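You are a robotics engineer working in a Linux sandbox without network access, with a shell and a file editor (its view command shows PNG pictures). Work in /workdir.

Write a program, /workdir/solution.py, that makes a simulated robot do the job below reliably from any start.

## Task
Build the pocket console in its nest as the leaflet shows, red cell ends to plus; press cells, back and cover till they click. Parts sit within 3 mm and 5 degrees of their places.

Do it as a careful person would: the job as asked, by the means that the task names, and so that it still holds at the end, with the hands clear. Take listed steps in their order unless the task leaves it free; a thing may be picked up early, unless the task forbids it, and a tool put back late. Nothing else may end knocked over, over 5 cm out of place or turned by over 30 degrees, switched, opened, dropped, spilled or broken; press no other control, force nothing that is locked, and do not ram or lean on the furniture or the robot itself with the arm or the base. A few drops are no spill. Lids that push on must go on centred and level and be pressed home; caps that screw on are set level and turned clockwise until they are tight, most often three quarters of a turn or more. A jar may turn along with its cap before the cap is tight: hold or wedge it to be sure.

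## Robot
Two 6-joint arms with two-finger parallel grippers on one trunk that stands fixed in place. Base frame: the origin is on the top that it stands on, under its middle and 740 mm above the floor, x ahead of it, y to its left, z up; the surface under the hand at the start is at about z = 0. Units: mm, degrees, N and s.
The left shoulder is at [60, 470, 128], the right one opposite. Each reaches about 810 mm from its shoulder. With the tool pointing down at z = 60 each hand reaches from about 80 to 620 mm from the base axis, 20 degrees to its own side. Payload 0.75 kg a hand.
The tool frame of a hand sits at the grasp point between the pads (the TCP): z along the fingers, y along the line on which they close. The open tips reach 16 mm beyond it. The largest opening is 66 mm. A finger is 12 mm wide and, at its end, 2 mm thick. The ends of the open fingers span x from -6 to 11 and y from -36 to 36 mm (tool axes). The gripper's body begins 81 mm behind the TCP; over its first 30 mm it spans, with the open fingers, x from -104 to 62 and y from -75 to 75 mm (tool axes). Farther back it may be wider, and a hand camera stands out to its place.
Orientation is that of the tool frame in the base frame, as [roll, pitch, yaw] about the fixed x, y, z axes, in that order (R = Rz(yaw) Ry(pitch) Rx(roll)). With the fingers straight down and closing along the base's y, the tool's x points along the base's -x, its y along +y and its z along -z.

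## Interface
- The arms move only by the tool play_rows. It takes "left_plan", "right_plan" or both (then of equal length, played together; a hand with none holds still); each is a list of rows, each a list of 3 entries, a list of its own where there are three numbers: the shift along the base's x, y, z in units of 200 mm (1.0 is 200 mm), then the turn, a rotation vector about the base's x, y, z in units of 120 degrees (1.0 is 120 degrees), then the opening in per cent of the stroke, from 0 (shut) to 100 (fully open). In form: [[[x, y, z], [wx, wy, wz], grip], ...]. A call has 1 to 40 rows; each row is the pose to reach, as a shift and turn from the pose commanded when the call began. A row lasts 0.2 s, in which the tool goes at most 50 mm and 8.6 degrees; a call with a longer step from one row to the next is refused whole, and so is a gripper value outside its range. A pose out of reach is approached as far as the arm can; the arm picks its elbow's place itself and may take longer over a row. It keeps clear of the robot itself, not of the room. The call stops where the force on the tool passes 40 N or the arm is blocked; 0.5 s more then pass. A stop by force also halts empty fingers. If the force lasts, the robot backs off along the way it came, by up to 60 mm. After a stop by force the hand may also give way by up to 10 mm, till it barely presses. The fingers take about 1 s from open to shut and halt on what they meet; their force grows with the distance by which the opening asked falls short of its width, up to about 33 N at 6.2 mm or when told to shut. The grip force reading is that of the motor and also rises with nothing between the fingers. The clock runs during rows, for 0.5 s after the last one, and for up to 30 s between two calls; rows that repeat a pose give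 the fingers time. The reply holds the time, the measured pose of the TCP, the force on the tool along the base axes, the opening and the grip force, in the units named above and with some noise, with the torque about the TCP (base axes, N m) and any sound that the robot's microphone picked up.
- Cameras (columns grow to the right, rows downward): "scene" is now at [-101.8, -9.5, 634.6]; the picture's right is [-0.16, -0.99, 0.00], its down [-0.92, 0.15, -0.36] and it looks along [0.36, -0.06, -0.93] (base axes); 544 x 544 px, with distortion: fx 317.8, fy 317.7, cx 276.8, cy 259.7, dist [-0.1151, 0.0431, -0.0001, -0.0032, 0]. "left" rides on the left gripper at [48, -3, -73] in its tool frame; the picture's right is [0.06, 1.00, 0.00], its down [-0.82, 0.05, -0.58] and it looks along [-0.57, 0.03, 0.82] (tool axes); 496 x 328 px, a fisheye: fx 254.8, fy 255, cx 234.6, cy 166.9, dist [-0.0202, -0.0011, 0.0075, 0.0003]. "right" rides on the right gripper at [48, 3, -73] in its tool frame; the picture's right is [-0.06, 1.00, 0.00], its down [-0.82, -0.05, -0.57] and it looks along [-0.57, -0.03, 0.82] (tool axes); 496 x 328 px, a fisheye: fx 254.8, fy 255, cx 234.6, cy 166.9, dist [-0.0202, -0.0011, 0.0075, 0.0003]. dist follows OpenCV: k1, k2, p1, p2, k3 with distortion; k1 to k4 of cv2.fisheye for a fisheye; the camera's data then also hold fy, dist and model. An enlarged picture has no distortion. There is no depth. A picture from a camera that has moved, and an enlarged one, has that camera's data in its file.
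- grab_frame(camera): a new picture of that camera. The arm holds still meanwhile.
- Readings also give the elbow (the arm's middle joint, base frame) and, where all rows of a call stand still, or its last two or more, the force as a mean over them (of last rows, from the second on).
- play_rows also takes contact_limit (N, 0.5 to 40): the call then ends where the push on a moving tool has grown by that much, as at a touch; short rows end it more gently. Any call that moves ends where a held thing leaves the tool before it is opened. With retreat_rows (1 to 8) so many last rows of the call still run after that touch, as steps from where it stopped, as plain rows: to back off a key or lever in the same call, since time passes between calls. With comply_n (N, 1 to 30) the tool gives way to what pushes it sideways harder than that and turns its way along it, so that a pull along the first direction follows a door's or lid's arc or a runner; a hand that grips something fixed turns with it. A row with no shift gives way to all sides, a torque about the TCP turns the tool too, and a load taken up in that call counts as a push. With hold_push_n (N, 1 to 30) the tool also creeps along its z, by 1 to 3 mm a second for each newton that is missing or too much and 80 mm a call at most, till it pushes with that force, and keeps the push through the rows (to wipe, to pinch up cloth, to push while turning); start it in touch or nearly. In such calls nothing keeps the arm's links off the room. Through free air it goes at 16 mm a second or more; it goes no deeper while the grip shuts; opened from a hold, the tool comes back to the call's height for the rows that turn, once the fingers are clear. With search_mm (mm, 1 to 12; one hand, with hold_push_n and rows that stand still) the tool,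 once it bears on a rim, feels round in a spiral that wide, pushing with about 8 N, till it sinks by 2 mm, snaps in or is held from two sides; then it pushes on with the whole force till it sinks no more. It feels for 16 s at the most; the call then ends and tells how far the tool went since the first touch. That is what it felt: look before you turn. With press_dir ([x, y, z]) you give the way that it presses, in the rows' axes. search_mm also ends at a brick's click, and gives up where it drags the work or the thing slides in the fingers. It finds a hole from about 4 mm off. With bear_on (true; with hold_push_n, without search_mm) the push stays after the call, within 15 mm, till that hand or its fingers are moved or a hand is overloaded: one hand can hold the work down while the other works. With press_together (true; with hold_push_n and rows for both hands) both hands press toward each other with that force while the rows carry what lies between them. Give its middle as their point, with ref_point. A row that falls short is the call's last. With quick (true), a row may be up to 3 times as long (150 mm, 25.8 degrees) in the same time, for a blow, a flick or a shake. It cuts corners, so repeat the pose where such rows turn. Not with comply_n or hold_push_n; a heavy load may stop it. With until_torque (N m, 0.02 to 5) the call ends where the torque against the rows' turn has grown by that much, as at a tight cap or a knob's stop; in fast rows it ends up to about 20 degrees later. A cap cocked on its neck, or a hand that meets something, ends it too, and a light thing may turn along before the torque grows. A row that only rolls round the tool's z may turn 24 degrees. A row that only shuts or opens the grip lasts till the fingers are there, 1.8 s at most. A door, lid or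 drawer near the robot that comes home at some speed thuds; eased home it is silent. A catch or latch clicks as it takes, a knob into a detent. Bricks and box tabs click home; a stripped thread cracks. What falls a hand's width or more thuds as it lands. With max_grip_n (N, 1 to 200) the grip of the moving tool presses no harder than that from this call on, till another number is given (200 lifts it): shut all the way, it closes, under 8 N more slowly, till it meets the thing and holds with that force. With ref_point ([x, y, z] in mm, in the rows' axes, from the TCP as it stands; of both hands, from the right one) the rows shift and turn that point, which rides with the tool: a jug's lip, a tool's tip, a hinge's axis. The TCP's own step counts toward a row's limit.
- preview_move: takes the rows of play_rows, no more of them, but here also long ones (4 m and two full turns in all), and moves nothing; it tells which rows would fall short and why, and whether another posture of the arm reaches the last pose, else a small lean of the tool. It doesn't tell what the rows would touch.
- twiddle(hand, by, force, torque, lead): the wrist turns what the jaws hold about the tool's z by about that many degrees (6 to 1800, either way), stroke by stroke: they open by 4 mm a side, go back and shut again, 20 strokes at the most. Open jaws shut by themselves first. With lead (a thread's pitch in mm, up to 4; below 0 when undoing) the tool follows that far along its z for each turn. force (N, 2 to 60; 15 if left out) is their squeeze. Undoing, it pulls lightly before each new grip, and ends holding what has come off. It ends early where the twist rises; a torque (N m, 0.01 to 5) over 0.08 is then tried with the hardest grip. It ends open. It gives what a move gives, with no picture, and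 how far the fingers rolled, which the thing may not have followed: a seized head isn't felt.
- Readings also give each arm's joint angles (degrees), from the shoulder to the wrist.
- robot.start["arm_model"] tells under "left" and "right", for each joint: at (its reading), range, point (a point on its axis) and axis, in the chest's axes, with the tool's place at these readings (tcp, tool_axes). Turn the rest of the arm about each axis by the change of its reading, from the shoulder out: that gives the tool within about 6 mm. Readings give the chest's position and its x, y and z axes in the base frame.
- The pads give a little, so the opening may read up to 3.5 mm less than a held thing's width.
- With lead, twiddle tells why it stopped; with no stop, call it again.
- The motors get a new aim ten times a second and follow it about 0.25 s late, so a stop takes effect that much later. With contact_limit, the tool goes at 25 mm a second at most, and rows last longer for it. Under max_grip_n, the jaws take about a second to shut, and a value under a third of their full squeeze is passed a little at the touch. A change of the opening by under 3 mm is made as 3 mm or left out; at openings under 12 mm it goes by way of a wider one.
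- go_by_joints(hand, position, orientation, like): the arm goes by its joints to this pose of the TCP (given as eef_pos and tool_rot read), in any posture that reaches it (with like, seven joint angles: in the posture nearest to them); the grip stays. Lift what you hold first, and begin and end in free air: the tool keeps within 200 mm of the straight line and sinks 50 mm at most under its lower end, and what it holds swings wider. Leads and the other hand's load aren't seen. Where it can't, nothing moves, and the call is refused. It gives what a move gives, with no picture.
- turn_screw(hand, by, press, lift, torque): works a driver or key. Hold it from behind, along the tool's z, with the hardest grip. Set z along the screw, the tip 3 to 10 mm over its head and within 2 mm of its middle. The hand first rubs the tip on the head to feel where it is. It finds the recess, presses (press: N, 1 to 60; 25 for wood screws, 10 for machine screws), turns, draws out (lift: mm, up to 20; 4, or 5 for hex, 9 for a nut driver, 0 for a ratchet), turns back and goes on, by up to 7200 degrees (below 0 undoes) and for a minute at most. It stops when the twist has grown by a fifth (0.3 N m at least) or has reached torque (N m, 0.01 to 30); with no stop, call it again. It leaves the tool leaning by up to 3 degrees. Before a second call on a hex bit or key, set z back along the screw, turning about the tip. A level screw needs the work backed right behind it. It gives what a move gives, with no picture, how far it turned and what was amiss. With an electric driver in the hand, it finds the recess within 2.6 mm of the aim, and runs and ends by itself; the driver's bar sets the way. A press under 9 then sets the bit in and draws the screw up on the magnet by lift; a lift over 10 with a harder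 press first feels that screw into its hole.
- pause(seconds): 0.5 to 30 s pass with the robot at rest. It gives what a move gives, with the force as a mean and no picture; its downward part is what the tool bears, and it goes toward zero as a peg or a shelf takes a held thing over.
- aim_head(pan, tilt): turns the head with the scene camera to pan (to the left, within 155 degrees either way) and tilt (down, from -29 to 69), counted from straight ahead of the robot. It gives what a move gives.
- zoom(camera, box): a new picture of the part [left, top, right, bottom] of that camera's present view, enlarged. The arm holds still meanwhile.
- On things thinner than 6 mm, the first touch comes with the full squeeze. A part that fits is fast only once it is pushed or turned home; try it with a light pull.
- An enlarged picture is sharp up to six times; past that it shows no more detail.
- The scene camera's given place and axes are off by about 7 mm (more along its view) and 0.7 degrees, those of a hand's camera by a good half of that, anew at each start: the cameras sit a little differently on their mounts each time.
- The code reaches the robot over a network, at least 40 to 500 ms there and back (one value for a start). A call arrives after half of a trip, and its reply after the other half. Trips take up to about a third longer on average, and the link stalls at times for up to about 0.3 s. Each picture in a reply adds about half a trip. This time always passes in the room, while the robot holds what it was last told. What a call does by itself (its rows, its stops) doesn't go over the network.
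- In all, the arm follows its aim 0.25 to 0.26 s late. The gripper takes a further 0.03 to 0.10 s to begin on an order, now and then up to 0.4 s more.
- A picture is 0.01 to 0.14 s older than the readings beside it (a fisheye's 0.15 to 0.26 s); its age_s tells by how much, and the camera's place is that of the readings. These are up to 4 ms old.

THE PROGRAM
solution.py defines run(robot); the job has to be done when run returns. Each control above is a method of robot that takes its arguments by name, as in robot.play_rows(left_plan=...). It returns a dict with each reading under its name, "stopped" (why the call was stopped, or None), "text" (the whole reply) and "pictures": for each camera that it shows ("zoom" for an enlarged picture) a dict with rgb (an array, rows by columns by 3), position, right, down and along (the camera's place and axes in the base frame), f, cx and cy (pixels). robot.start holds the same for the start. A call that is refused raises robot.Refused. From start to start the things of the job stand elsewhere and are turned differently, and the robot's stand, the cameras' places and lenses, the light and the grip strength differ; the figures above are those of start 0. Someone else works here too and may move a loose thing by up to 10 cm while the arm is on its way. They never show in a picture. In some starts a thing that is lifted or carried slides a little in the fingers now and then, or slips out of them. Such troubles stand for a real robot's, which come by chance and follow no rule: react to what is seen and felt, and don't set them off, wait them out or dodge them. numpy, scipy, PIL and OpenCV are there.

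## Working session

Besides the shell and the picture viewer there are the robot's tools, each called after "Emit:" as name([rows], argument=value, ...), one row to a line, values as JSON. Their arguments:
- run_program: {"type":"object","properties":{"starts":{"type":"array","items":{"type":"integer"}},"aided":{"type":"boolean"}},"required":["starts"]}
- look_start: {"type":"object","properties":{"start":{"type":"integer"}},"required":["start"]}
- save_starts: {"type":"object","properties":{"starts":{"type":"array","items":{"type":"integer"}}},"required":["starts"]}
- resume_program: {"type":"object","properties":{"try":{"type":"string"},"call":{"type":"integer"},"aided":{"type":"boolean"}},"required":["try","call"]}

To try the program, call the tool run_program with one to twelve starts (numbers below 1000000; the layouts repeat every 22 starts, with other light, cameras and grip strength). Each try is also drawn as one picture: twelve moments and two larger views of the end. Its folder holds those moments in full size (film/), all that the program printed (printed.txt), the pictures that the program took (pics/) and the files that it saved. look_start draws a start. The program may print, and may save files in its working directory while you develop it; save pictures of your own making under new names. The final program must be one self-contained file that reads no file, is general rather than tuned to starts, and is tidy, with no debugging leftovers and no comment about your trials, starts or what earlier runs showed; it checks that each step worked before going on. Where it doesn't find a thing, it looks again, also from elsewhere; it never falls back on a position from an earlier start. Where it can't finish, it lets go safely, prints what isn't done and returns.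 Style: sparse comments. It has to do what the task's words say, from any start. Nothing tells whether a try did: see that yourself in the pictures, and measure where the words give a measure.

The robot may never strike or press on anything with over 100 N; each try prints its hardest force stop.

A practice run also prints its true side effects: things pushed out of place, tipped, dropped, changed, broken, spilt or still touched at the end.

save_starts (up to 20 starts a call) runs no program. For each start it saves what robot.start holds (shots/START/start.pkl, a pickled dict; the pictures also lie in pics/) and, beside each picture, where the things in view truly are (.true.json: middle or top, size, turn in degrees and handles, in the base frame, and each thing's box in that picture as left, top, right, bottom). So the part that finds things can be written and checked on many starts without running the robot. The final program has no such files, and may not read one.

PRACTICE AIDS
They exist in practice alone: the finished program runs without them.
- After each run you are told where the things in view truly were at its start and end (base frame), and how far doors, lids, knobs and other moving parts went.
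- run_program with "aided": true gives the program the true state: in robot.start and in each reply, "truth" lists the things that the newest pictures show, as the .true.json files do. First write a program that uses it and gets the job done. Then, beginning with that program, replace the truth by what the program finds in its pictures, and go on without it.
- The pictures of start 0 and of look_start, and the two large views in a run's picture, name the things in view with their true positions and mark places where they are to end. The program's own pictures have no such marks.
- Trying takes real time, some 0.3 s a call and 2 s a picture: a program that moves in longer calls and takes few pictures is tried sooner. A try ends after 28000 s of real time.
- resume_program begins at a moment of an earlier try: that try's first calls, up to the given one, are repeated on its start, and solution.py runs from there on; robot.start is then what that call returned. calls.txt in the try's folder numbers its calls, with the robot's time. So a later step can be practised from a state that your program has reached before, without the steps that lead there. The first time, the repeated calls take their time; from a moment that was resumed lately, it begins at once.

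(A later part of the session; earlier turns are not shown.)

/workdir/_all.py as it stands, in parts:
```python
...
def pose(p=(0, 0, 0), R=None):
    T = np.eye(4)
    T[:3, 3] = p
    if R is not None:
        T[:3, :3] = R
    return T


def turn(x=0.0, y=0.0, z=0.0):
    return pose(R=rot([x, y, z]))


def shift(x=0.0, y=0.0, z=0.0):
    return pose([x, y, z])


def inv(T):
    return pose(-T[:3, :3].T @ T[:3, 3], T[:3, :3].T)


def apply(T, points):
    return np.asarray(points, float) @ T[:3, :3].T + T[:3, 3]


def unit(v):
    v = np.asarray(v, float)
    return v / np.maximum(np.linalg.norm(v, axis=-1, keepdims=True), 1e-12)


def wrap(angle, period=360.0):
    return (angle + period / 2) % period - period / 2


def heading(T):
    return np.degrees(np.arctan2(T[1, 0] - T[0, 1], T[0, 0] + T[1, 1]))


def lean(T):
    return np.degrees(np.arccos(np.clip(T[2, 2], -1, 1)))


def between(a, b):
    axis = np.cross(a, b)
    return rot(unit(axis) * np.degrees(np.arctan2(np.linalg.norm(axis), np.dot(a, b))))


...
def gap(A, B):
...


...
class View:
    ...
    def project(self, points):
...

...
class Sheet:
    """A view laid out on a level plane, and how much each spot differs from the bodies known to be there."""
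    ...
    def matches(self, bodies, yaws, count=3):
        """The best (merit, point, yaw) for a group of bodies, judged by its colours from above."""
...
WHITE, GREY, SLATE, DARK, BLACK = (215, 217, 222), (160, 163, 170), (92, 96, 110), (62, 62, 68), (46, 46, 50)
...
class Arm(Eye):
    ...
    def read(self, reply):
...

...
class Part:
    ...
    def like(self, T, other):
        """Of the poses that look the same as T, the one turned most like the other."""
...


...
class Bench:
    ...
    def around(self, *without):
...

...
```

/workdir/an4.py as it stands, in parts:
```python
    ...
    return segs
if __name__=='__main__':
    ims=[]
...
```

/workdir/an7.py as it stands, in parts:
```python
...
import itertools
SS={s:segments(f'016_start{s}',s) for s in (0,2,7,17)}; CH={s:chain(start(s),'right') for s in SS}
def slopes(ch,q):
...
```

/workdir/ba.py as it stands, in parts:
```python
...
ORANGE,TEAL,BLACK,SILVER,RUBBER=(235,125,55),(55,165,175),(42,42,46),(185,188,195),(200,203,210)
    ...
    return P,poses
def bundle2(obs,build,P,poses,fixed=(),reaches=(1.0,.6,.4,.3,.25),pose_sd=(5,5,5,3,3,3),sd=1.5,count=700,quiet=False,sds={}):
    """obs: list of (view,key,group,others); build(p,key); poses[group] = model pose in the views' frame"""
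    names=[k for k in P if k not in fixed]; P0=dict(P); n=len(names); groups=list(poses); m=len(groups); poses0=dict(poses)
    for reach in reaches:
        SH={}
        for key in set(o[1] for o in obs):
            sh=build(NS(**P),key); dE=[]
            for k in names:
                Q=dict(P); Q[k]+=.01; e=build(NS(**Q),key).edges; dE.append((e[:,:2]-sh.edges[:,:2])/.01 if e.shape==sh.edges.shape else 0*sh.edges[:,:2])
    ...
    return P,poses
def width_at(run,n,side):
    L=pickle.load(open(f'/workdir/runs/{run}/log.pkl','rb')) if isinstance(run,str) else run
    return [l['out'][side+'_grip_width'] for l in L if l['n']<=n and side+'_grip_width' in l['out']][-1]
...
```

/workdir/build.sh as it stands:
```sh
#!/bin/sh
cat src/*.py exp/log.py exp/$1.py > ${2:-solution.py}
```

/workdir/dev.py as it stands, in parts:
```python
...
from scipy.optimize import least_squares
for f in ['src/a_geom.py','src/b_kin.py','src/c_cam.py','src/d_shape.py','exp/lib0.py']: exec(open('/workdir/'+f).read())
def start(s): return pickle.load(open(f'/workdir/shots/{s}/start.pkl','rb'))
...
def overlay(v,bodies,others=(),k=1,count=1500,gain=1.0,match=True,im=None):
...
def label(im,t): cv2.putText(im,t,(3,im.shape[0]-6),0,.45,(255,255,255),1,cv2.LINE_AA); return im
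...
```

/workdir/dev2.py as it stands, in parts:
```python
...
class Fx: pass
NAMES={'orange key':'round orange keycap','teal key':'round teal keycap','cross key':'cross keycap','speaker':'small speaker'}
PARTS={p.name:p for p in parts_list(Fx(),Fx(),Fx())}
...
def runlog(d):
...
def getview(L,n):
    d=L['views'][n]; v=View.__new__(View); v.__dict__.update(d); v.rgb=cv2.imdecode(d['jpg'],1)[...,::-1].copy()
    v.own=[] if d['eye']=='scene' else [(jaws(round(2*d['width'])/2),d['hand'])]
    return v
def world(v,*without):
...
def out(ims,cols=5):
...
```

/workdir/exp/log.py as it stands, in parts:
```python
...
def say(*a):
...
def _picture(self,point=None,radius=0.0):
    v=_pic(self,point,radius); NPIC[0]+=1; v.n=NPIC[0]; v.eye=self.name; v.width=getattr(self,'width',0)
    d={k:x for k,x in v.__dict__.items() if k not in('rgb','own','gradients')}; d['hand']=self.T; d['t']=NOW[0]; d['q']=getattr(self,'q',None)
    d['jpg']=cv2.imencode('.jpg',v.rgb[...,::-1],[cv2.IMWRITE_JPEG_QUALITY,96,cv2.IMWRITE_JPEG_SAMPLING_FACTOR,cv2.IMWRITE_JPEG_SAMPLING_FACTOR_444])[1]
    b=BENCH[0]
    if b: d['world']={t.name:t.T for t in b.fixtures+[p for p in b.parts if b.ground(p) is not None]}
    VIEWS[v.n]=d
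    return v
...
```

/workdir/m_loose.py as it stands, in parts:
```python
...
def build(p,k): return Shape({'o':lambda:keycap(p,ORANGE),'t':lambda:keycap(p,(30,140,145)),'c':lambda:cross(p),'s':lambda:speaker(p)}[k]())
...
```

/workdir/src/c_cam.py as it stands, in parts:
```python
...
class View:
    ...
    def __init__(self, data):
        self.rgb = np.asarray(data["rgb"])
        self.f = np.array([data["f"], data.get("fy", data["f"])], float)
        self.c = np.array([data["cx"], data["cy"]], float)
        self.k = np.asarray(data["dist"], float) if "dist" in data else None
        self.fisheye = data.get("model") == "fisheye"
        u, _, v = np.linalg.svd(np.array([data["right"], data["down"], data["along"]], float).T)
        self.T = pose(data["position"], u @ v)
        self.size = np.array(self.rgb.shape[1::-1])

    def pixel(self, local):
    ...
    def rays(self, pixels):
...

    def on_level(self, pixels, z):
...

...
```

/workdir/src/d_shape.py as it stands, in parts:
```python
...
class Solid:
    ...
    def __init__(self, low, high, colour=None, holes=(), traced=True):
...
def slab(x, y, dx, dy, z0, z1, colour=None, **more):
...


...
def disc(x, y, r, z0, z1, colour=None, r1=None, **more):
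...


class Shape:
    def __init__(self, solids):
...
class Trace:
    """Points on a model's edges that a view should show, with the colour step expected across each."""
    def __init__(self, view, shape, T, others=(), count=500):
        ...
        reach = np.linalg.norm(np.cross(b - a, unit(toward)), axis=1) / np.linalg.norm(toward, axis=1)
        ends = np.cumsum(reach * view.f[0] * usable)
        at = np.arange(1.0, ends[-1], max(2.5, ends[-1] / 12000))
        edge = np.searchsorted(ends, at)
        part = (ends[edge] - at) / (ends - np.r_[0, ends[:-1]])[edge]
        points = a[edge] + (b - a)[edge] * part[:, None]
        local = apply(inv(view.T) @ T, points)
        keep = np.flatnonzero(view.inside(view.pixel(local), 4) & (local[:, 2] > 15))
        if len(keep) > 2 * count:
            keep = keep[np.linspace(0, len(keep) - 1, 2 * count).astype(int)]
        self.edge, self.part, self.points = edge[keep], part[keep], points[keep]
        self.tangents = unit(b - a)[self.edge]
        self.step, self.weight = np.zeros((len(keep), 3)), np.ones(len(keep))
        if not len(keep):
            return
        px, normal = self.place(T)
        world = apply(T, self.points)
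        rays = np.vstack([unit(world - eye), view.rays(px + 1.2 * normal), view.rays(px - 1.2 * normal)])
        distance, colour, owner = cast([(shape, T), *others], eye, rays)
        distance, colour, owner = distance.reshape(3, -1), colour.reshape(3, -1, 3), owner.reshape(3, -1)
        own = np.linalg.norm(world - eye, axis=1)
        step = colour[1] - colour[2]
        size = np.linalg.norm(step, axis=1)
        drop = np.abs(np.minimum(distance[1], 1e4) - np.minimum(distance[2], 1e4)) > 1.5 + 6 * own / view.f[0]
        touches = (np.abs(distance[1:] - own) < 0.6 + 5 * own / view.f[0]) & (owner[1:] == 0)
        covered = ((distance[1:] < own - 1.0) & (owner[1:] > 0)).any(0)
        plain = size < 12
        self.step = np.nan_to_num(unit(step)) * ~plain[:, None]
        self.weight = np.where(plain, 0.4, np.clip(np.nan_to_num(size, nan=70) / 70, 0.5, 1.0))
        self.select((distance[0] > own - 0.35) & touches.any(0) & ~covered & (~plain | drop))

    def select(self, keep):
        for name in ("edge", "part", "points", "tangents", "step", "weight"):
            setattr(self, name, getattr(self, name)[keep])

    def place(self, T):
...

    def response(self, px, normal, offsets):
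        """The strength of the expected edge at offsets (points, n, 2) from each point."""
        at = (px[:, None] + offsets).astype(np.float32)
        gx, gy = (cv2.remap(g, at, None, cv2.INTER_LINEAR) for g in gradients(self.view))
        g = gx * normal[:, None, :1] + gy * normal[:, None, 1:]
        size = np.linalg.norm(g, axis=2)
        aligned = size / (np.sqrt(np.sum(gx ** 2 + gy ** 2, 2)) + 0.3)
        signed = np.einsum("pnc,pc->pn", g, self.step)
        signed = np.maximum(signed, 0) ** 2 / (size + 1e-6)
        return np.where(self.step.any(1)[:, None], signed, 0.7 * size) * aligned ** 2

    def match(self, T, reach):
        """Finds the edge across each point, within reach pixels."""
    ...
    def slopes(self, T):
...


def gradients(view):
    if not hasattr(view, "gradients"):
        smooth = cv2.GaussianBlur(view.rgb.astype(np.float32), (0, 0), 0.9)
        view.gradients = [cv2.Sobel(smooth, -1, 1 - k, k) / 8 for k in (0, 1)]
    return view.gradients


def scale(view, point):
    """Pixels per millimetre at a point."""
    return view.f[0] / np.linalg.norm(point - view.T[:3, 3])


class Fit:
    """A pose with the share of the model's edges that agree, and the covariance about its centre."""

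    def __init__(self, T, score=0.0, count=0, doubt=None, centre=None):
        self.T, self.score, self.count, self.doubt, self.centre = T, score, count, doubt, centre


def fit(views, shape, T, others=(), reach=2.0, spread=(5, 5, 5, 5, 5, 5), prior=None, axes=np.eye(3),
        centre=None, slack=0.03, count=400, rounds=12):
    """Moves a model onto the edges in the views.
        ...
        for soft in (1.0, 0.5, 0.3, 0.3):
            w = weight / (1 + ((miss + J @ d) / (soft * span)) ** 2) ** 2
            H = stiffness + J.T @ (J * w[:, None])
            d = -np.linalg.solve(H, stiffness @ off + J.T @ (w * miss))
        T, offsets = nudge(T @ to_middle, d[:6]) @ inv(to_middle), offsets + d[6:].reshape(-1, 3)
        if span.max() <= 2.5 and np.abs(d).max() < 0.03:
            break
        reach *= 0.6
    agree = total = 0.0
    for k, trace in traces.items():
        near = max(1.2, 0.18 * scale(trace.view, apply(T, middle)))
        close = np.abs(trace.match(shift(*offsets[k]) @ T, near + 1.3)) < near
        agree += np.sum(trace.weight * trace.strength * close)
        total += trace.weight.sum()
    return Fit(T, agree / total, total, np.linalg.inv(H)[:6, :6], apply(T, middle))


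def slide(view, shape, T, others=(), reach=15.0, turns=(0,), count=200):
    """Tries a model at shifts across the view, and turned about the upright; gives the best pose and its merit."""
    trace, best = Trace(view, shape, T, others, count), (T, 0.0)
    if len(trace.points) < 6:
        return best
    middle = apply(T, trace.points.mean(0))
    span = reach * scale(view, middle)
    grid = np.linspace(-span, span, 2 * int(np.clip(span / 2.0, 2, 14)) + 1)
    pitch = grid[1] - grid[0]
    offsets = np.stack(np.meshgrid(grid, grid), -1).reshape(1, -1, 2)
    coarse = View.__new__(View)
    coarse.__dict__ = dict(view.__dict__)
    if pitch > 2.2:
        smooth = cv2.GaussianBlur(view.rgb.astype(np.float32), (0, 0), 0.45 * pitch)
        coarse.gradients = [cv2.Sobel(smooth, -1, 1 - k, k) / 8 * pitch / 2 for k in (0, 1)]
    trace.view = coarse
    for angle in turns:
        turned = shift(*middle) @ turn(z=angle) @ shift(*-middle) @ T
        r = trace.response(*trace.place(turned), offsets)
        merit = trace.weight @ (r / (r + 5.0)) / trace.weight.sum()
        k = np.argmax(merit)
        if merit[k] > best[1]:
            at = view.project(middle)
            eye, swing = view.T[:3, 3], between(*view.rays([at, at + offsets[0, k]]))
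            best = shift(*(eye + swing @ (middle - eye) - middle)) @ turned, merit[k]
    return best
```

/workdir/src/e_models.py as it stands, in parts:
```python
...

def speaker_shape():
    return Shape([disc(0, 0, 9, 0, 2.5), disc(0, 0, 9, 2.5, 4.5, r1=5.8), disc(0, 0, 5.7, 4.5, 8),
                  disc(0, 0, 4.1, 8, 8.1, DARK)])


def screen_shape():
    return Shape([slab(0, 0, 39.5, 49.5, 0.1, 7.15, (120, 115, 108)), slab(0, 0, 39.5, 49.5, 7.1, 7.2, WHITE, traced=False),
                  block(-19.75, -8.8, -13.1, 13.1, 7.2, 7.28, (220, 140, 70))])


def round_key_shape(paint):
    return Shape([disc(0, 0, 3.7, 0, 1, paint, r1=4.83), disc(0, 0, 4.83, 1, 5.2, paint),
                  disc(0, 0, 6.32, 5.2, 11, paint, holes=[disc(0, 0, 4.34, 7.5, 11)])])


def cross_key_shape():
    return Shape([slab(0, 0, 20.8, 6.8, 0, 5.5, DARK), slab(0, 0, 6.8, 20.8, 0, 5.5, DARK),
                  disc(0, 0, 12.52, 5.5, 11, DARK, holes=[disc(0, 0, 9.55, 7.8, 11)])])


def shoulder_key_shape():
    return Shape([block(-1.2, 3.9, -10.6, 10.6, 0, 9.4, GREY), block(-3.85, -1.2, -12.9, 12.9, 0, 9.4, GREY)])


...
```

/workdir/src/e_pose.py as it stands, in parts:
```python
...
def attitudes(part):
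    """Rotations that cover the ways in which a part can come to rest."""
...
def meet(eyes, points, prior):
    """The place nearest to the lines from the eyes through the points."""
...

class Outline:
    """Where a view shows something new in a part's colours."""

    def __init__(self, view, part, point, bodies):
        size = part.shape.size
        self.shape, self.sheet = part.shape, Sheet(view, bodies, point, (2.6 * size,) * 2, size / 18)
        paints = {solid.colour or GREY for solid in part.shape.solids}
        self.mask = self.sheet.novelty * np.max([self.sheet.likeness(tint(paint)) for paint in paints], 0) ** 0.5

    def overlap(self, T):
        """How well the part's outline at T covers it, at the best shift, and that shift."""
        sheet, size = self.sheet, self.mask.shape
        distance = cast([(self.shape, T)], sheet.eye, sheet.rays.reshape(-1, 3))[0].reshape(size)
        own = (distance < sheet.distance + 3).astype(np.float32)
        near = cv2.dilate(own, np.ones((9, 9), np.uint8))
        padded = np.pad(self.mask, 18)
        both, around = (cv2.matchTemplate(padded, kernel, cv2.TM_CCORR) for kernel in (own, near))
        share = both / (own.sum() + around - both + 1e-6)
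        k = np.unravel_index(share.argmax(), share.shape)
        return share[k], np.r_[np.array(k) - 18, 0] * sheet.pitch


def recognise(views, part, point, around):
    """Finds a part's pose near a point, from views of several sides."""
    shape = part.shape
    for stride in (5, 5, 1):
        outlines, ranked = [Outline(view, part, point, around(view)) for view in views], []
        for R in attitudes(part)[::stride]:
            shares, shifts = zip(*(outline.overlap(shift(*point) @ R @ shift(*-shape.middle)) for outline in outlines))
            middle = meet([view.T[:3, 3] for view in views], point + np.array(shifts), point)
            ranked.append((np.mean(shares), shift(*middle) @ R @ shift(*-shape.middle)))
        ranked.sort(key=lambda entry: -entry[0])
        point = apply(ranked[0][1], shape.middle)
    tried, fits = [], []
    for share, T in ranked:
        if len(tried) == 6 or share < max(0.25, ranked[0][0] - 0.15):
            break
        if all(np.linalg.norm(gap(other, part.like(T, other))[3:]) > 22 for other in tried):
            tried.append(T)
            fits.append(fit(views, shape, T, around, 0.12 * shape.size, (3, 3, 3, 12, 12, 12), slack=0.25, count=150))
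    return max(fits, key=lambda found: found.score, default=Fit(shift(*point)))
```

```bash
cd /workdir && python - <<'E'
p='src/d_shape.py'; s=open(p).read()
s=s.replace("""        if len(keep) > 2 * count:
            keep = keep[np.linspace(0, len(keep) - 1, 2 * count).astype(int)]
""","""        self.spacing = max(2.5, ends[-1] / 12000) * max(1.0, len(keep) / 2 / count)
        if len(keep) > 2 * count:
            keep = keep[np.linspace(0, len(keep) - 1, 2 * count).astype(int)]
""")
s=s.replace("""        self.step, self.weight = np.zeros((len(keep), 3)), np.ones(len(keep))
""","""        self.step = self.hue = np.zeros((len(keep), 3))
        self.weight = self.loose = np.ones(len(keep))
""")
s=s.replace("""        self.weight = np.where(plain, 0.4, np.clip(np.nan_to_num(size, nan=70) / 70, 0.5, 1.0))
""","""        shade = colour[1:].mean(2, keepdims=True)
        hue = np.subtract(*colour[1:] / shade)
        tinted = np.linalg.norm(hue, axis=1) > 0.08
        mean = unit(np.add(*colour[1:] / shade))
        self.hue = np.nan_to_num(unit(hue - mean * np.sum(hue * mean, 1, keepdims=True))) * tinted[:, None]
        shaded = ~tinted & (np.abs(np.log(shade[0] / shade[1])[:, 0]) < 0.55)
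        self.loose = np.where(self.step.any(1), 0.4 * shaded, 0.7)
        self.weight = np.where(plain, 0.4, np.where(shaded, 0.55, np.clip(np.nan_to_num(size, nan=70) / 70, 0.6, 1.0)))
""")
s=s.replace("""("edge", "part", "points", "tangents", "step", "weight")""","""("edge", "part", "points", "tangents", "step", "hue", "loose", "weight")""")
s=s.replace("""        signed = np.einsum("pnc,pc->pn", g, self.step)
        signed = np.maximum(signed, 0) ** 2 / (size + 1e-6)
        return np.where(self.step.any(1)[:, None], signed, 0.7 * size) * aligned ** 2
""","""        signed = np.maximum(np.einsum("pnc,pc->pn", g, self.step), 0) ** 2 / (size + 1e-6)
        tinted = 1.5 * np.einsum("pnc,pc->pn", g, self.hue)
        return np.max([signed, tinted, self.loose[:, None] * size], 0) * aligned ** 2
""")
s=s.replace("""        smooth = cv2.GaussianBlur(view.rgb.astype(np.float32), (0, 0), 0.9)
        view.gradients = [cv2.Sobel(smooth, -1, 1 - k, k) / 8 for k in (0, 1)]
""","""        blur = np.clip(view.f[0] / 900, 0.9, 2.0)
        smooth = cv2.GaussianBlur(view.rgb.astype(np.float32), (0, 0), blur)
        gain = blur / 0.9 * np.clip(100 / (smooth.mean(2, keepdims=True) + 1), 1, 3) ** 0.5
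        view.gradients = [cv2.Sobel(smooth, -1, 1 - k, k) / 8 * gain for k in (0, 1)]
""")
s=s.replace("""    def __init__(self, T, score=0.0, count=0, doubt=None, centre=None):
        self.T, self.score, self.count, self.doubt, self.centre = T, score, count, doubt, centre
""","""    def __init__(self, T, score=0.0, count=0, doubt=None, centre=None, evidence=-np.inf):
        self.T, self.score, self.count, self.doubt, self.centre, self.evidence = T, score, count, doubt, centre, evidence
""")
s=s.replace("""    agree = total = 0.0
    for k, trace in traces.items():
        near = max(1.2, 0.18 * scale(trace.view, apply(T, middle)))
        close = np.abs(trace.match(shift(*offsets[k]) @ T, near + 1.3)) < near
        agree += np.sum(trace.weight * trace.strength * close)
        total += trace.weight.sum()
    return Fit(T, agree / total, total, np.linalg.inv(H)[:6, :6], apply(T, middle))
""","""    agree = total = evidence = 0.0
    for k, trace in traces.items():
        fineness = scale(trace.view, apply(T, middle))
        near = max(1.2, 0.18 * fineness)
        close = np.abs(trace.match(shift(*offsets[k]) @ T, near + 1.3)) < near
        agree += trace.weight @ (trace.strength * close)
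        total += trace.weight.sum()
        evidence += trace.weight @ (trace.strength * close - 0.45) * trace.spacing / fineness
    return Fit(T, agree / total, total, np.linalg.inv(H)[:6, :6], apply(T, middle), evidence)
""")
open(p,'w').write(s)
E
cat > m_loose2.py <<'E'
from dev2 import *
from types import SimpleNamespace as NS
_b=open('ba.py').read(); exec(_b[_b.index('def bundle2'):_b.index('def width_at')])
LL={s:runlog(f'016_start{s}') for s in (0,2,7,17)}
def spk(p,k=0):
    return Shape([disc(0,0,p.R,0,p.h1),disc(0,0,p.R,p.h1,p.h2,r1=p.r),disc(0,0,p.r,p.h2,p.h3),disc(0,0,p.rd,p.h3,p.h3+.05,DARK),disc(0,0,p.ru,-.05,0,BLACK)])
def key(p,paint):
    return Shape([disc(0,0,p.r0,0,p.hc,paint,r1=p.r1),disc(0,0,p.r1,p.hc,p.h1,paint),disc(0,0,p.R,p.h1,p.h2,paint,holes=[disc(0,0,p.ri,p.hi,p.h2)])])
def crs(p,k=0):
    return Shape([slab(0,0,p.L,p.w,0,p.h1,DARK),slab(0,0,p.w,p.L,0,p.h1,DARK),disc(0,0,p.R,p.h1,p.h2,DARK,holes=[disc(0,0,p.ri,p.hi,p.h2)])])
def setup(items,build,P):
    obs=[];poses={};ims=[]
    for g,(s,name,ns,T,k) in enumerate(items):
        V=[getview(LL[s],n) for n in ns]; sh=build(NS(**P),k)
        if T is None: T=max([l for l in LL[s]['log'] if l['kind']=='fit' and ns[0] in l['views'] and l['name']==name],key=lambda l:l['score'])['T']
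        F=fit(V,sh,T,lambda v:world(v,name),1.5,(3,3,3,12,12,12),slack=.25); print(s,name,'%.2f'%F.score,F.T[:3,3],F.T[:3,2])
        for v in V:
            G=fit([v],sh,F.T,world(v,name),.5,(.3,.3,.3,.3,.3,.3)); v.T=shift(*(F.T[:3,3]-G.T[:3,3]))@v.T; obs.append((v,k,g,world(v,name)))
        poses[g]=F.T
    P,poses=bundle2(obs,build,P,poses,reaches=(.8,.6,.4,.3,.25,.2))
    for v,k,g,o in obs:
        sh=build(NS(**P),k); c=v.project(apply(poses[g],sh.middle)); r=1.25*sh.size*scale(v,poses[g][:3,3]); K=250/(2*r)
        im=overlay(v,[(sh,poses[g])],o,k=K,count=120,gain=1.5); ims.append(cv2.getRectSubPix(im,(250,250),tuple(map(float,c*K))))
    return ims
if __name__=='__main__':
    c=lambda s,n:max([l for l in LL[s]['log'] if l['kind']=='fit' and n in l['views'] and l['name']=='speaker'],key=lambda l:l['score'])['T']
    T2=c(2,16); m=apply(T2,[0,0,4]); T2=shift(*m)@pose(R=between([0,0,1],unit([-.79,0,.61])))@shift(z=-4); T7=shift(*apply(c(7,16),[0,0,4])[:2],4.2)
    ims=setup([(7,'speaker',(16,18,20),T7,0),(2,'speaker',(16,18,20,34),T2,0)],spk,dict(R=9,h1=3.5,h2=4.5,r=5.8,h3=8,rd=4.3,ru=7.5))
    ims+=setup([(17,'teal key',(16,18,20),None,TEAL),(17,'orange key',(22,24,26),None,ORANGE),(0,'orange key',(22,24,26,36),None,ORANGE),(7,'orange key',(28,30,32),None,ORANGE),(2,'orange key',(22,24,26),None,ORANGE)],key,dict(r0=4,hc=.8,r1=4.83,h1=5.4,R=6.32,h2=11,ri=4.34,hi=8.3))[1:9]
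    ims+=setup([(17,'cross key',(28,30,32),None,0),(7,'cross key',(34,36,38),None,0),(2,'cross key',(28,30,32),None,0)],crs,dict(L=20.8,w=6.8,h1=5.5,R=12.5,h2=11,ri=9.55,hi=8.2))
    out(ims,6)
E
python m_loose2.py
```

```text
7 speaker 0.71 [  99.1  -197.59    5.02] [-0.01  0.01  1.  ]
2 speaker 0.44 [  52.25 -253.34    6.83] [-0.65 -0.    0.76]
inliers 0.77 strong 0.82
R=9.01, h1=4.18, h2=4.85, r=6.02, h3=8.17, rd=4.54, ru=7.50(±0.75)
17 teal key 0.80 [ 115.07 -180.05    8.85] [ 0.01 -0.95  0.32]
17 orange key 0.79 [ 189.68 -163.62    5.33] [0.2  0.93 0.31]
0 orange key 0.82 [  64.86 -238.14    4.94] [ 0.13 -0.    0.99]
7 orange key 0.85 [ 247.35 -183.72    0.77] [ 0.01 -0.02  1.  ]
2 orange key 0.83 [  62.83 -186.57    4.7 ] [ 0.13 -0.    0.99]
inliers 0.77 strong 0.95
r0=4.00(±0.75), hc=0.93, r1=4.84, h1=5.31, R=6.29, h2=11.04, ri=4.35, hi=8.28
17 cross key 0.74 [  72.27 -186.34    4.41] [-0.01  0.02  1.  ]
7 cross key 0.70 [  61.87 -210.01    9.66] [0.67 0.02 0.75]
2 cross key 0.72 [ 143.5  -191.9     8.84] [0.   0.38 0.93]
inliers 0.77 strong 0.89
L=20.32, w=7.02(±0.10), h1=5.09, R=12.46, h2=10.66, ri=9.56, hi=7.76
```

View /workdir/v/a.png

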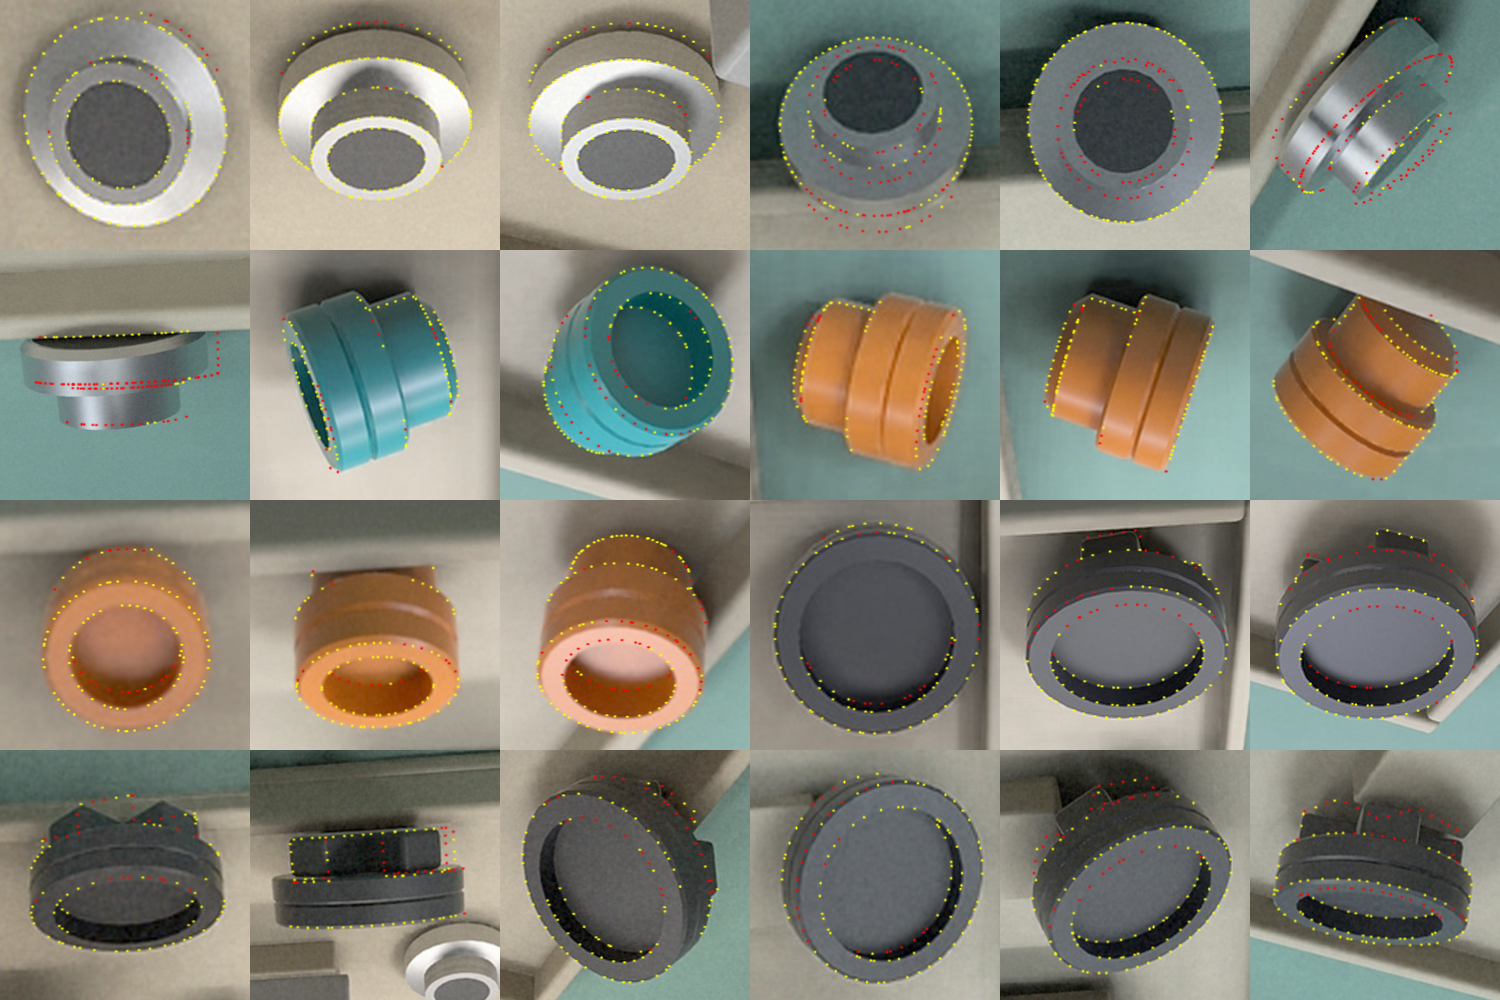

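```bash
cd /workdir && python - <<'E'
p='src/e_models.py'; s=open(p).read()
a=s.index("def speaker_shape"); b=s.index("def screen_shape")
s=s[:a]+'''def speaker_shape():
    return Shape([disc(0, 0, 8.45, 0, 0.6, r1=9, traced=False), disc(0, 0, 9, 0.6, 4), disc(0, 0, 9, 4, 4.7, r1=6),
                  disc(0, 0, 6, 4.7, 8), disc(0, 0, 4.52, 8, 8.05, DARK), disc(0, 0, 7.5, -0.05, 0, BLACK)])


'''+s[b:]
a=s.index("def round_key_shape"); b=s.index("def shoulder_key_shape")
s=s[:a]+'''def round_key_shape(paint):
    return Shape([disc(0, 0, 4, 0, 0.9, paint, r1=4.84), disc(0, 0, 4.84, 0.9, 5.3, paint),
                  disc(0, 0, 6.3, 5.3, 11, paint, holes=[disc(0, 0, 4.35, 8.25, 11)])])


def cross_key_shape():
    return Shape([slab(0, 0, 20.6, 6.9, 0, 5.3, DARK), slab(0, 0, 6.9, 20.6, 0, 5.3, DARK),
                  disc(0, 0, 12.47, 5.3, 10.9, DARK, holes=[disc(0, 0, 9.56, 8, 10.9)])])


'''+s[b:]
open(p,'w').write(s)

p='src/d_shape.py'; s=open(p).read()
a=s.index("def slide(")
s=s[:a]+'''def slide(view, shape, T, others=(), reach=15.0, turns=(0,), count=200, steps=14):
    """Tries a model at shifts across the view, and turned about the upright; gives the best pose and its evidence."""
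    trace, best = Trace(view, shape, T, others, count), (T, -np.inf)
    if len(trace.points) < 6:
        return T, 0.0
    middle = apply(T, trace.points.mean(0))
    fineness = scale(view, middle)
    grid = np.linspace(-1, 1, 2 * int(np.clip(reach * fineness / 2, 2, steps)) + 1) * reach * fineness
    offsets = np.stack(np.meshgrid(grid, grid), -1).reshape(1, -1, 2)
    for angle in turns:
        turned = shift(*middle) @ turn(z=angle) @ shift(*-middle) @ T
        r = trace.response(*trace.place(turned), offsets, round(grid[1] - grid[0]) * 0.45)
        evidence = trace.weight @ (r / (r + 5.0) - 0.3) * trace.spacing / fineness
        k = np.argmax(evidence)
        if evidence[k] > best[1]:
            at = view.project(middle)
            eye, swing = view.T[:3, 3], between(*view.rays([at, at + offsets[0, k]]))
            best = shift(*(eye + swing @ (middle - eye) - middle)) @ turned, evidence[k]
    return best
'''
s=s.replace("def response(self, px, normal, offsets):","def response(self, px, normal, offsets, blur=0.0):")
s=s.replace("for g in gradients(self.view))","for g in self.view.gradients(blur))")
a=s.index("def gradients(view)"); b=s.index("def scale(view")
s=s[:a]+s[b:]
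open(p,'w').write(s)

p='src/c_cam.py'; s=open(p).read()
s=s.replace("""        self.size = np.array(self.rgb.shape[1::-1])
""","""        self.size, self.slopes = np.array(self.rgb.shape[1::-1]), {}
""")
s+='''
    def gradients(self, blur):
        """Colour gradients at a blur, evened out over enlargement and shade."""
        blur = max(blur, np.clip(self.f[0] / 900, 0.9, 2.0))
        if blur not in self.slopes:
            smooth = cv2.GaussianBlur(self.rgb.astype(np.float32), (0, 0), blur)
            gain = blur / 0.9 * np.clip(100 / (smooth.mean(2, keepdims=True) + 1), 1, 3) ** 0.5
            self.slopes[blur] = [cv2.Sobel(smooth, -1, 1 - k, k) / 8 * gain.astype(np.float32) for k in (0, 1)]
        return self.slopes[blur]
'''
open(p,'w').write(s)

p='src/e_pose.py'; s=open(p).read()
s=s[:s.index("class Outline")]+'''def recognise(views, part, point, around):
    """Finds a part's pose near a point, from views of several sides."""
    shape, eyes, others = part.shape, [view.T[:3, 3] for view in views], [around(view) for view in views]

    def refine(T):
        return fit(views, shape, T, around, 0.13 * shape.size, (3, 3, 3, 12, 12, 12), slack=0.25, count=120)

    for reach, stride in ((7.0, 4), (3.5, 1)):
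        ranked = []
        for R in attitudes(part)[::stride]:
            T = shift(*point) @ R @ shift(*-shape.middle)
            slid = [slide(view, shape, T, near, reach, count=60, steps=5) for view, near in zip(views, others)]
            middle = meet(eyes, [apply(S, shape.middle) for S, _ in slid], point)
            ranked.append((sum(evidence for _, evidence in slid), shift(*middle - point) @ T))
        ranked = [T for _, T in sorted(ranked, key=lambda entry: -entry[0])]
        point = np.median([apply(T, shape.middle) for T in ranked[:5]], 0)
    tried = []
    for T in ranked:
        if len(tried) < 8 and all(np.linalg.norm(gap(other, part.like(T, other))[3:]) > 20 for other in tried):
            tried.append(T)
    best = max(map(refine, tried), key=lambda found: found.evidence)
    if part.turns == 4:
        best = max([best] + [refine(best.T @ turn(z=spin)) for spin in range(10, 90, 10)], key=lambda found: found.evidence)
    return best
'''
open(p,'w').write(s)
p='exp/log.py'; s=open(p).read(); s=s.replace("'own','gradients')","'own','slopes')"); open(p,'w').write(s)
p='dev2.py'; s=open(p).read(); s=s.replace("v.__dict__.update(d); v.rgb","v.__dict__.update(d); v.slopes={}; v.rgb"); open(p,'w').write(s)
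E
cat > t13.py <<'E'
from dev2 import *
import re
from multiprocessing import Pool
def cases(runs):
    C=[]
    for run in runs:
        for l in open(f'runs/{run}/say.txt'):
            m=re.match(r'STUDY (.*?) (\d+) (\d+) (\w+) \[(.*?)\] (\S+)',l)
            if m and int(m[3])-int(m[2])>=4: C.append((run,m[1],list(range(int(m[2])+2,int(m[3])+1,2)),np.array(m[5].split(),float),float(m[6])))
    return C
def one(c):
    run,name,ns,t,tilt=c; L=runlog(run); V=[getview(L,n) for n in ns]; p=PARTS[name]; size=p.shape.size; W={v:world(v,name) for v in V}; t0=time.time()
    point=V[1].on_level(V[1].size/2,t[2]); pts=[]
    for k,v in enumerate(V):
        sheet=Sheet(v,W[v],point,(2*size+(8 if k else 24),)*2,size/14)
        f=sheet.matches([(p.shape,shift(*-p.shape.middle))],[0],1); pts.append(f[0][1]); point=meet([w.T[:3,3] for w in V[:k+1]],pts,point)
    F=recognise(V,p,point,lambda v:W[v]); m=apply(F.T,p.shape.middle); ims=[]
    for v in V[1:]:
        r=1.25*size*scale(v,m); K=150/(2*r); im=overlay(v,[(p.shape,F.T)],W[v],k=K,count=100,gain=1.5); ims.append(label(cv2.getRectSubPix(im,(150,150),tuple(map(float,v.project(m)*K))),run[9:]))
    return f"{run} {name} s{F.score:.2f} e{F.evidence:.0f} tilt {lean(F.T):.0f}/{tilt:.0f} z {m[2]:.1f}/{t[2]} d{(m-point).round(0)} yaw {wrap(heading(F.T),90):.0f} {time.time()-t0:.0f}s",ims
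if __name__=='__main__':
    cv2.setNumThreads(1); R=Pool(2).map(one,cases(sys.argv[1:]))
    for t,_ in R: print(t)
    out(sum([i for _,i in R],[]),10)
E
export OMP_NUM_THREADS=1 OPENBLAS_NUM_THREADS=1; python t13.py 016_start0 016_start2 016_start7 016_start17
```

```text
016_start0 teal key s0.81 e84 tilt 2/0 z 9.9/10.0 d[ 0. -0. -5.] yaw -3 2s
016_start0 orange key s0.80 e71 tilt 8/6 z 10.4/10.0 d[-1.  0.  1.] yaw 31 2s
016_start2 speaker s0.76 e81 tilt 128/52 z 7.2/9.0 d[ 0. -0. -3.] yaw 1 3s
016_start2 orange key s0.77 e66 tilt 5/6 z 10.1/10.0 d[-1.  0.  1.] yaw -1 2s
016_start2 cross key s0.77 e129 tilt 22/22 z 14.0/13.0 d[-0. -1. -2.] yaw 18 3s
016_start7 speaker s0.95 e269 tilt 0/32 z 8.6/12.0 d[-0.  0. -1.] yaw -0 3s
016_start7 teal key s0.82 e86 tilt 1/0 z 9.9/10.0 d[ 0.  0. -5.] yaw -3 2s
016_start7 orange key s0.87 e77 tilt 2/0 z 6.3/6.0 d[-0. -1. -1.] yaw -2 2s
016_start7 cross key s0.76 e91 tilt 42/42 z 13.9/14.0 d[-1.  0. -1.] yaw -42 3s
016_start17 teal key s0.83 e81 tilt 72/71 z 10.6/10.0 d[ 1. -0. -2.] yaw -1 2s
016_start17 orange key s0.86 e79 tilt 72/71 z 7.1/6.0 d[-0. -1. -1.] yaw -11 2s
016_start17 cross key s0.75 e115 tilt 1/0 z 10.0/10.0 d[ 0. -0. -5.] yaw 11 3s
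```

View /workdir/v/a.png

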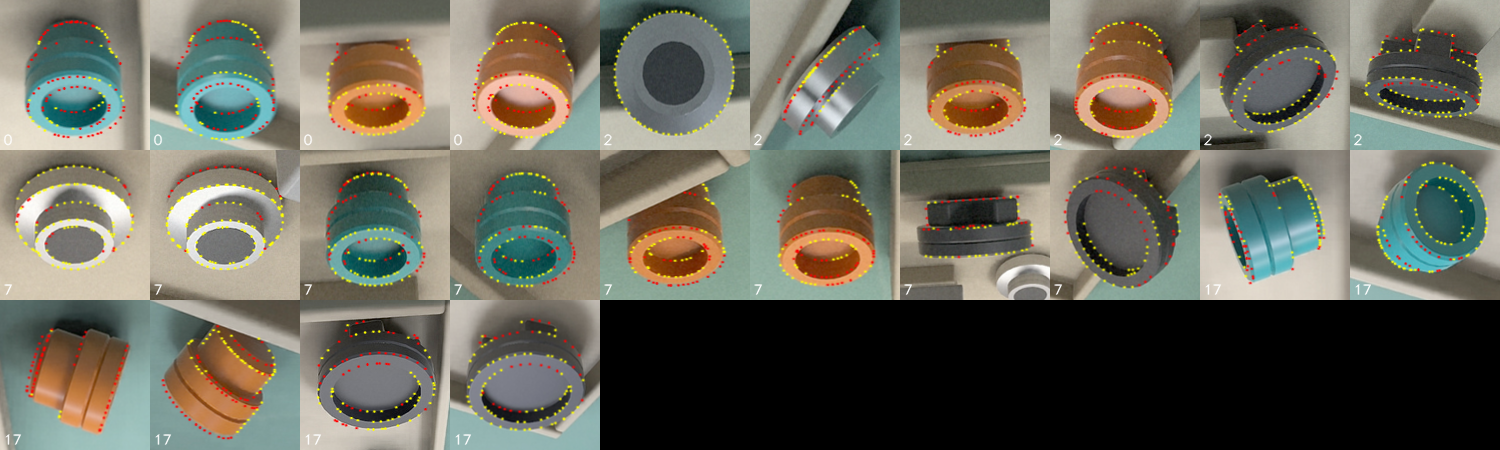

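```bash
cd /workdir; ls; wc -l src/*.py; cat build.sh; cat src/a_geom.py src/b_kin.py
```

```text
_all.py
an1.py
an2.py
an3.py
an4.py
an5.py
an6.py
an7.py
ba.py
board.pkl
build.sh
dev.py
dev2.py
exp
face.pkl
face3.pkl
fing.pkl
keys.pkl
kin.pkl
kin1.py
kin2.py
kin3.py
kp.pkl
loose.pkl
m.py
m_board.py
m_board2.py
m_face.py
m_face2.py
m_face3.py
m_fing.py
m_fing2.py
m_fing3.py
m_keys.py
m_keys2.py
m_keys3.py
m_loose.py
m_loose2.py
mock.py
mockrun
mont.py
pics
runs
shots
snap
solution.py
src
start0
t1.py
t10.py
t11.py
t12.py
t13.py
t2.py
t3.py
t4.py
t5.py
t6.py
t7.py
t8.py
t9.py
v
   79 src/a_geom.py
   40 src/b_kin.py
   55 src/c_cam.py
  301 src/d_shape.py
   74 src/d_tint.py
  172 src/e_models.py
   46 src/e_pose.py
  321 src/f_arm.py
  241 src/g_bench.py
   95 src/h_parts.py
  204 src/i_job.py
 1628 total
#!/bin/sh
cat src/*.py exp/log.py exp/$1.py > ${2:-solution.py}
from functools import lru_cache

import cv2
import numpy as np
from scipy import ndimage
from scipy.linalg import block_diag
from scipy.spatial.distance import cdist
from scipy.spatial.transform import Rotation


# ---------------------------------------------------------------- geometry

def rot(vector_deg):
    return cv2.Rodrigues(np.radians(np.asarray(vector_deg, float)))[0]


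def rotvec(R):
    return np.degrees(Rotation.from_matrix(R[:3, :3]).as_rotvec())


def pose(p=(0, 0, 0), R=None):
    T = np.eye(4)
    T[:3, 3] = p
    if R is not None:
        T[:3, :3] = R
    return T


def turn(x=0.0, y=0.0, z=0.0):
    return pose(R=rot([x, y, z]))


def shift(x=0.0, y=0.0, z=0.0):
    return pose([x, y, z])


def inv(T):
    return pose(-T[:3, :3].T @ T[:3, 3], T[:3, :3].T)


def apply(T, points):
    return np.asarray(points, float) @ T[:3, :3].T + T[:3, 3]


def unit(v):
    v = np.asarray(v, float)
    return v / np.maximum(np.linalg.norm(v, axis=-1, keepdims=True), 1e-12)


def wrap(angle, period=360.0):
    return (angle + period / 2) % period - period / 2


def heading(T):
    return np.degrees(np.arctan2(T[1, 0] - T[0, 1], T[0, 0] + T[1, 1]))


def lean(T):
    return np.degrees(np.arccos(np.clip(T[2, 2], -1, 1)))


def between(a, b):
    axis = np.cross(a, b)
    return rot(unit(axis) * np.degrees(np.arctan2(np.linalg.norm(axis), np.dot(a, b))))


def blend(A, B, s):
    return pose(A[:3, 3] + s * (B[:3, 3] - A[:3, 3]), rot(s * rotvec(B[:3, :3] @ A[:3, :3].T)) @ A[:3, :3])


def gap(A, B):
    return np.concatenate([B[:3, 3] - A[:3, 3], rotvec(B[:3, :3] @ A[:3, :3].T)])


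def nudge(T, d):
    return pose(T[:3, 3] + d[:3], rot(d[3:]) @ T[:3, :3])


DOWN = turn(y=180)


class Chain:
    """The six moving joints of one arm, in the base frame."""

    def __init__(self, model, chest):
        live = [i for i, (low, high) in enumerate(model["range"]) if high > low]
        self.live = live
        self.at = np.array(model["at"])[live]
        self.range = np.array(model["range"])[live]
        self.point = apply(chest, np.array(model["point"])[live])
        self.axis = unit(np.array(model["axis"])[live] @ chest[:3, :3].T)
        axes = Rotation.from_matrix(np.array(model["tool_axes"]).T).as_matrix()
        self.tool = chest @ pose(model["tcp"], axes)

    def forward(self, q):
        T, points, axes = np.eye(4), [], []
        for point, axis, angle in zip(self.point, self.axis, q - self.at):
            points.append(apply(T, point))
            axes.append(T[:3, :3] @ axis)
            R = rot(axis * angle)
            T = T @ pose(point - R @ point, R)
        T = T @ self.tool
        axes = np.array(axes)
        jacobian = np.vstack([np.radians(np.cross(axes, T[:3, 3] - points)).T, axes.T])
        return T, jacobian

    def fk(self, q):
        return self.forward(q)[0]

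    def ik(self, T, q):
        q = np.array(q, float)
        for _ in range(60):
            now, jacobian = self.forward(q)
            step = np.linalg.lstsq(jacobian, gap(now, T), rcond=1e-5)[0]
            size = np.abs(step).max()
            q += step * min(1.0, 15.0 / max(size, 1e-9))
            if size < 1e-4:
                break
        return q
```

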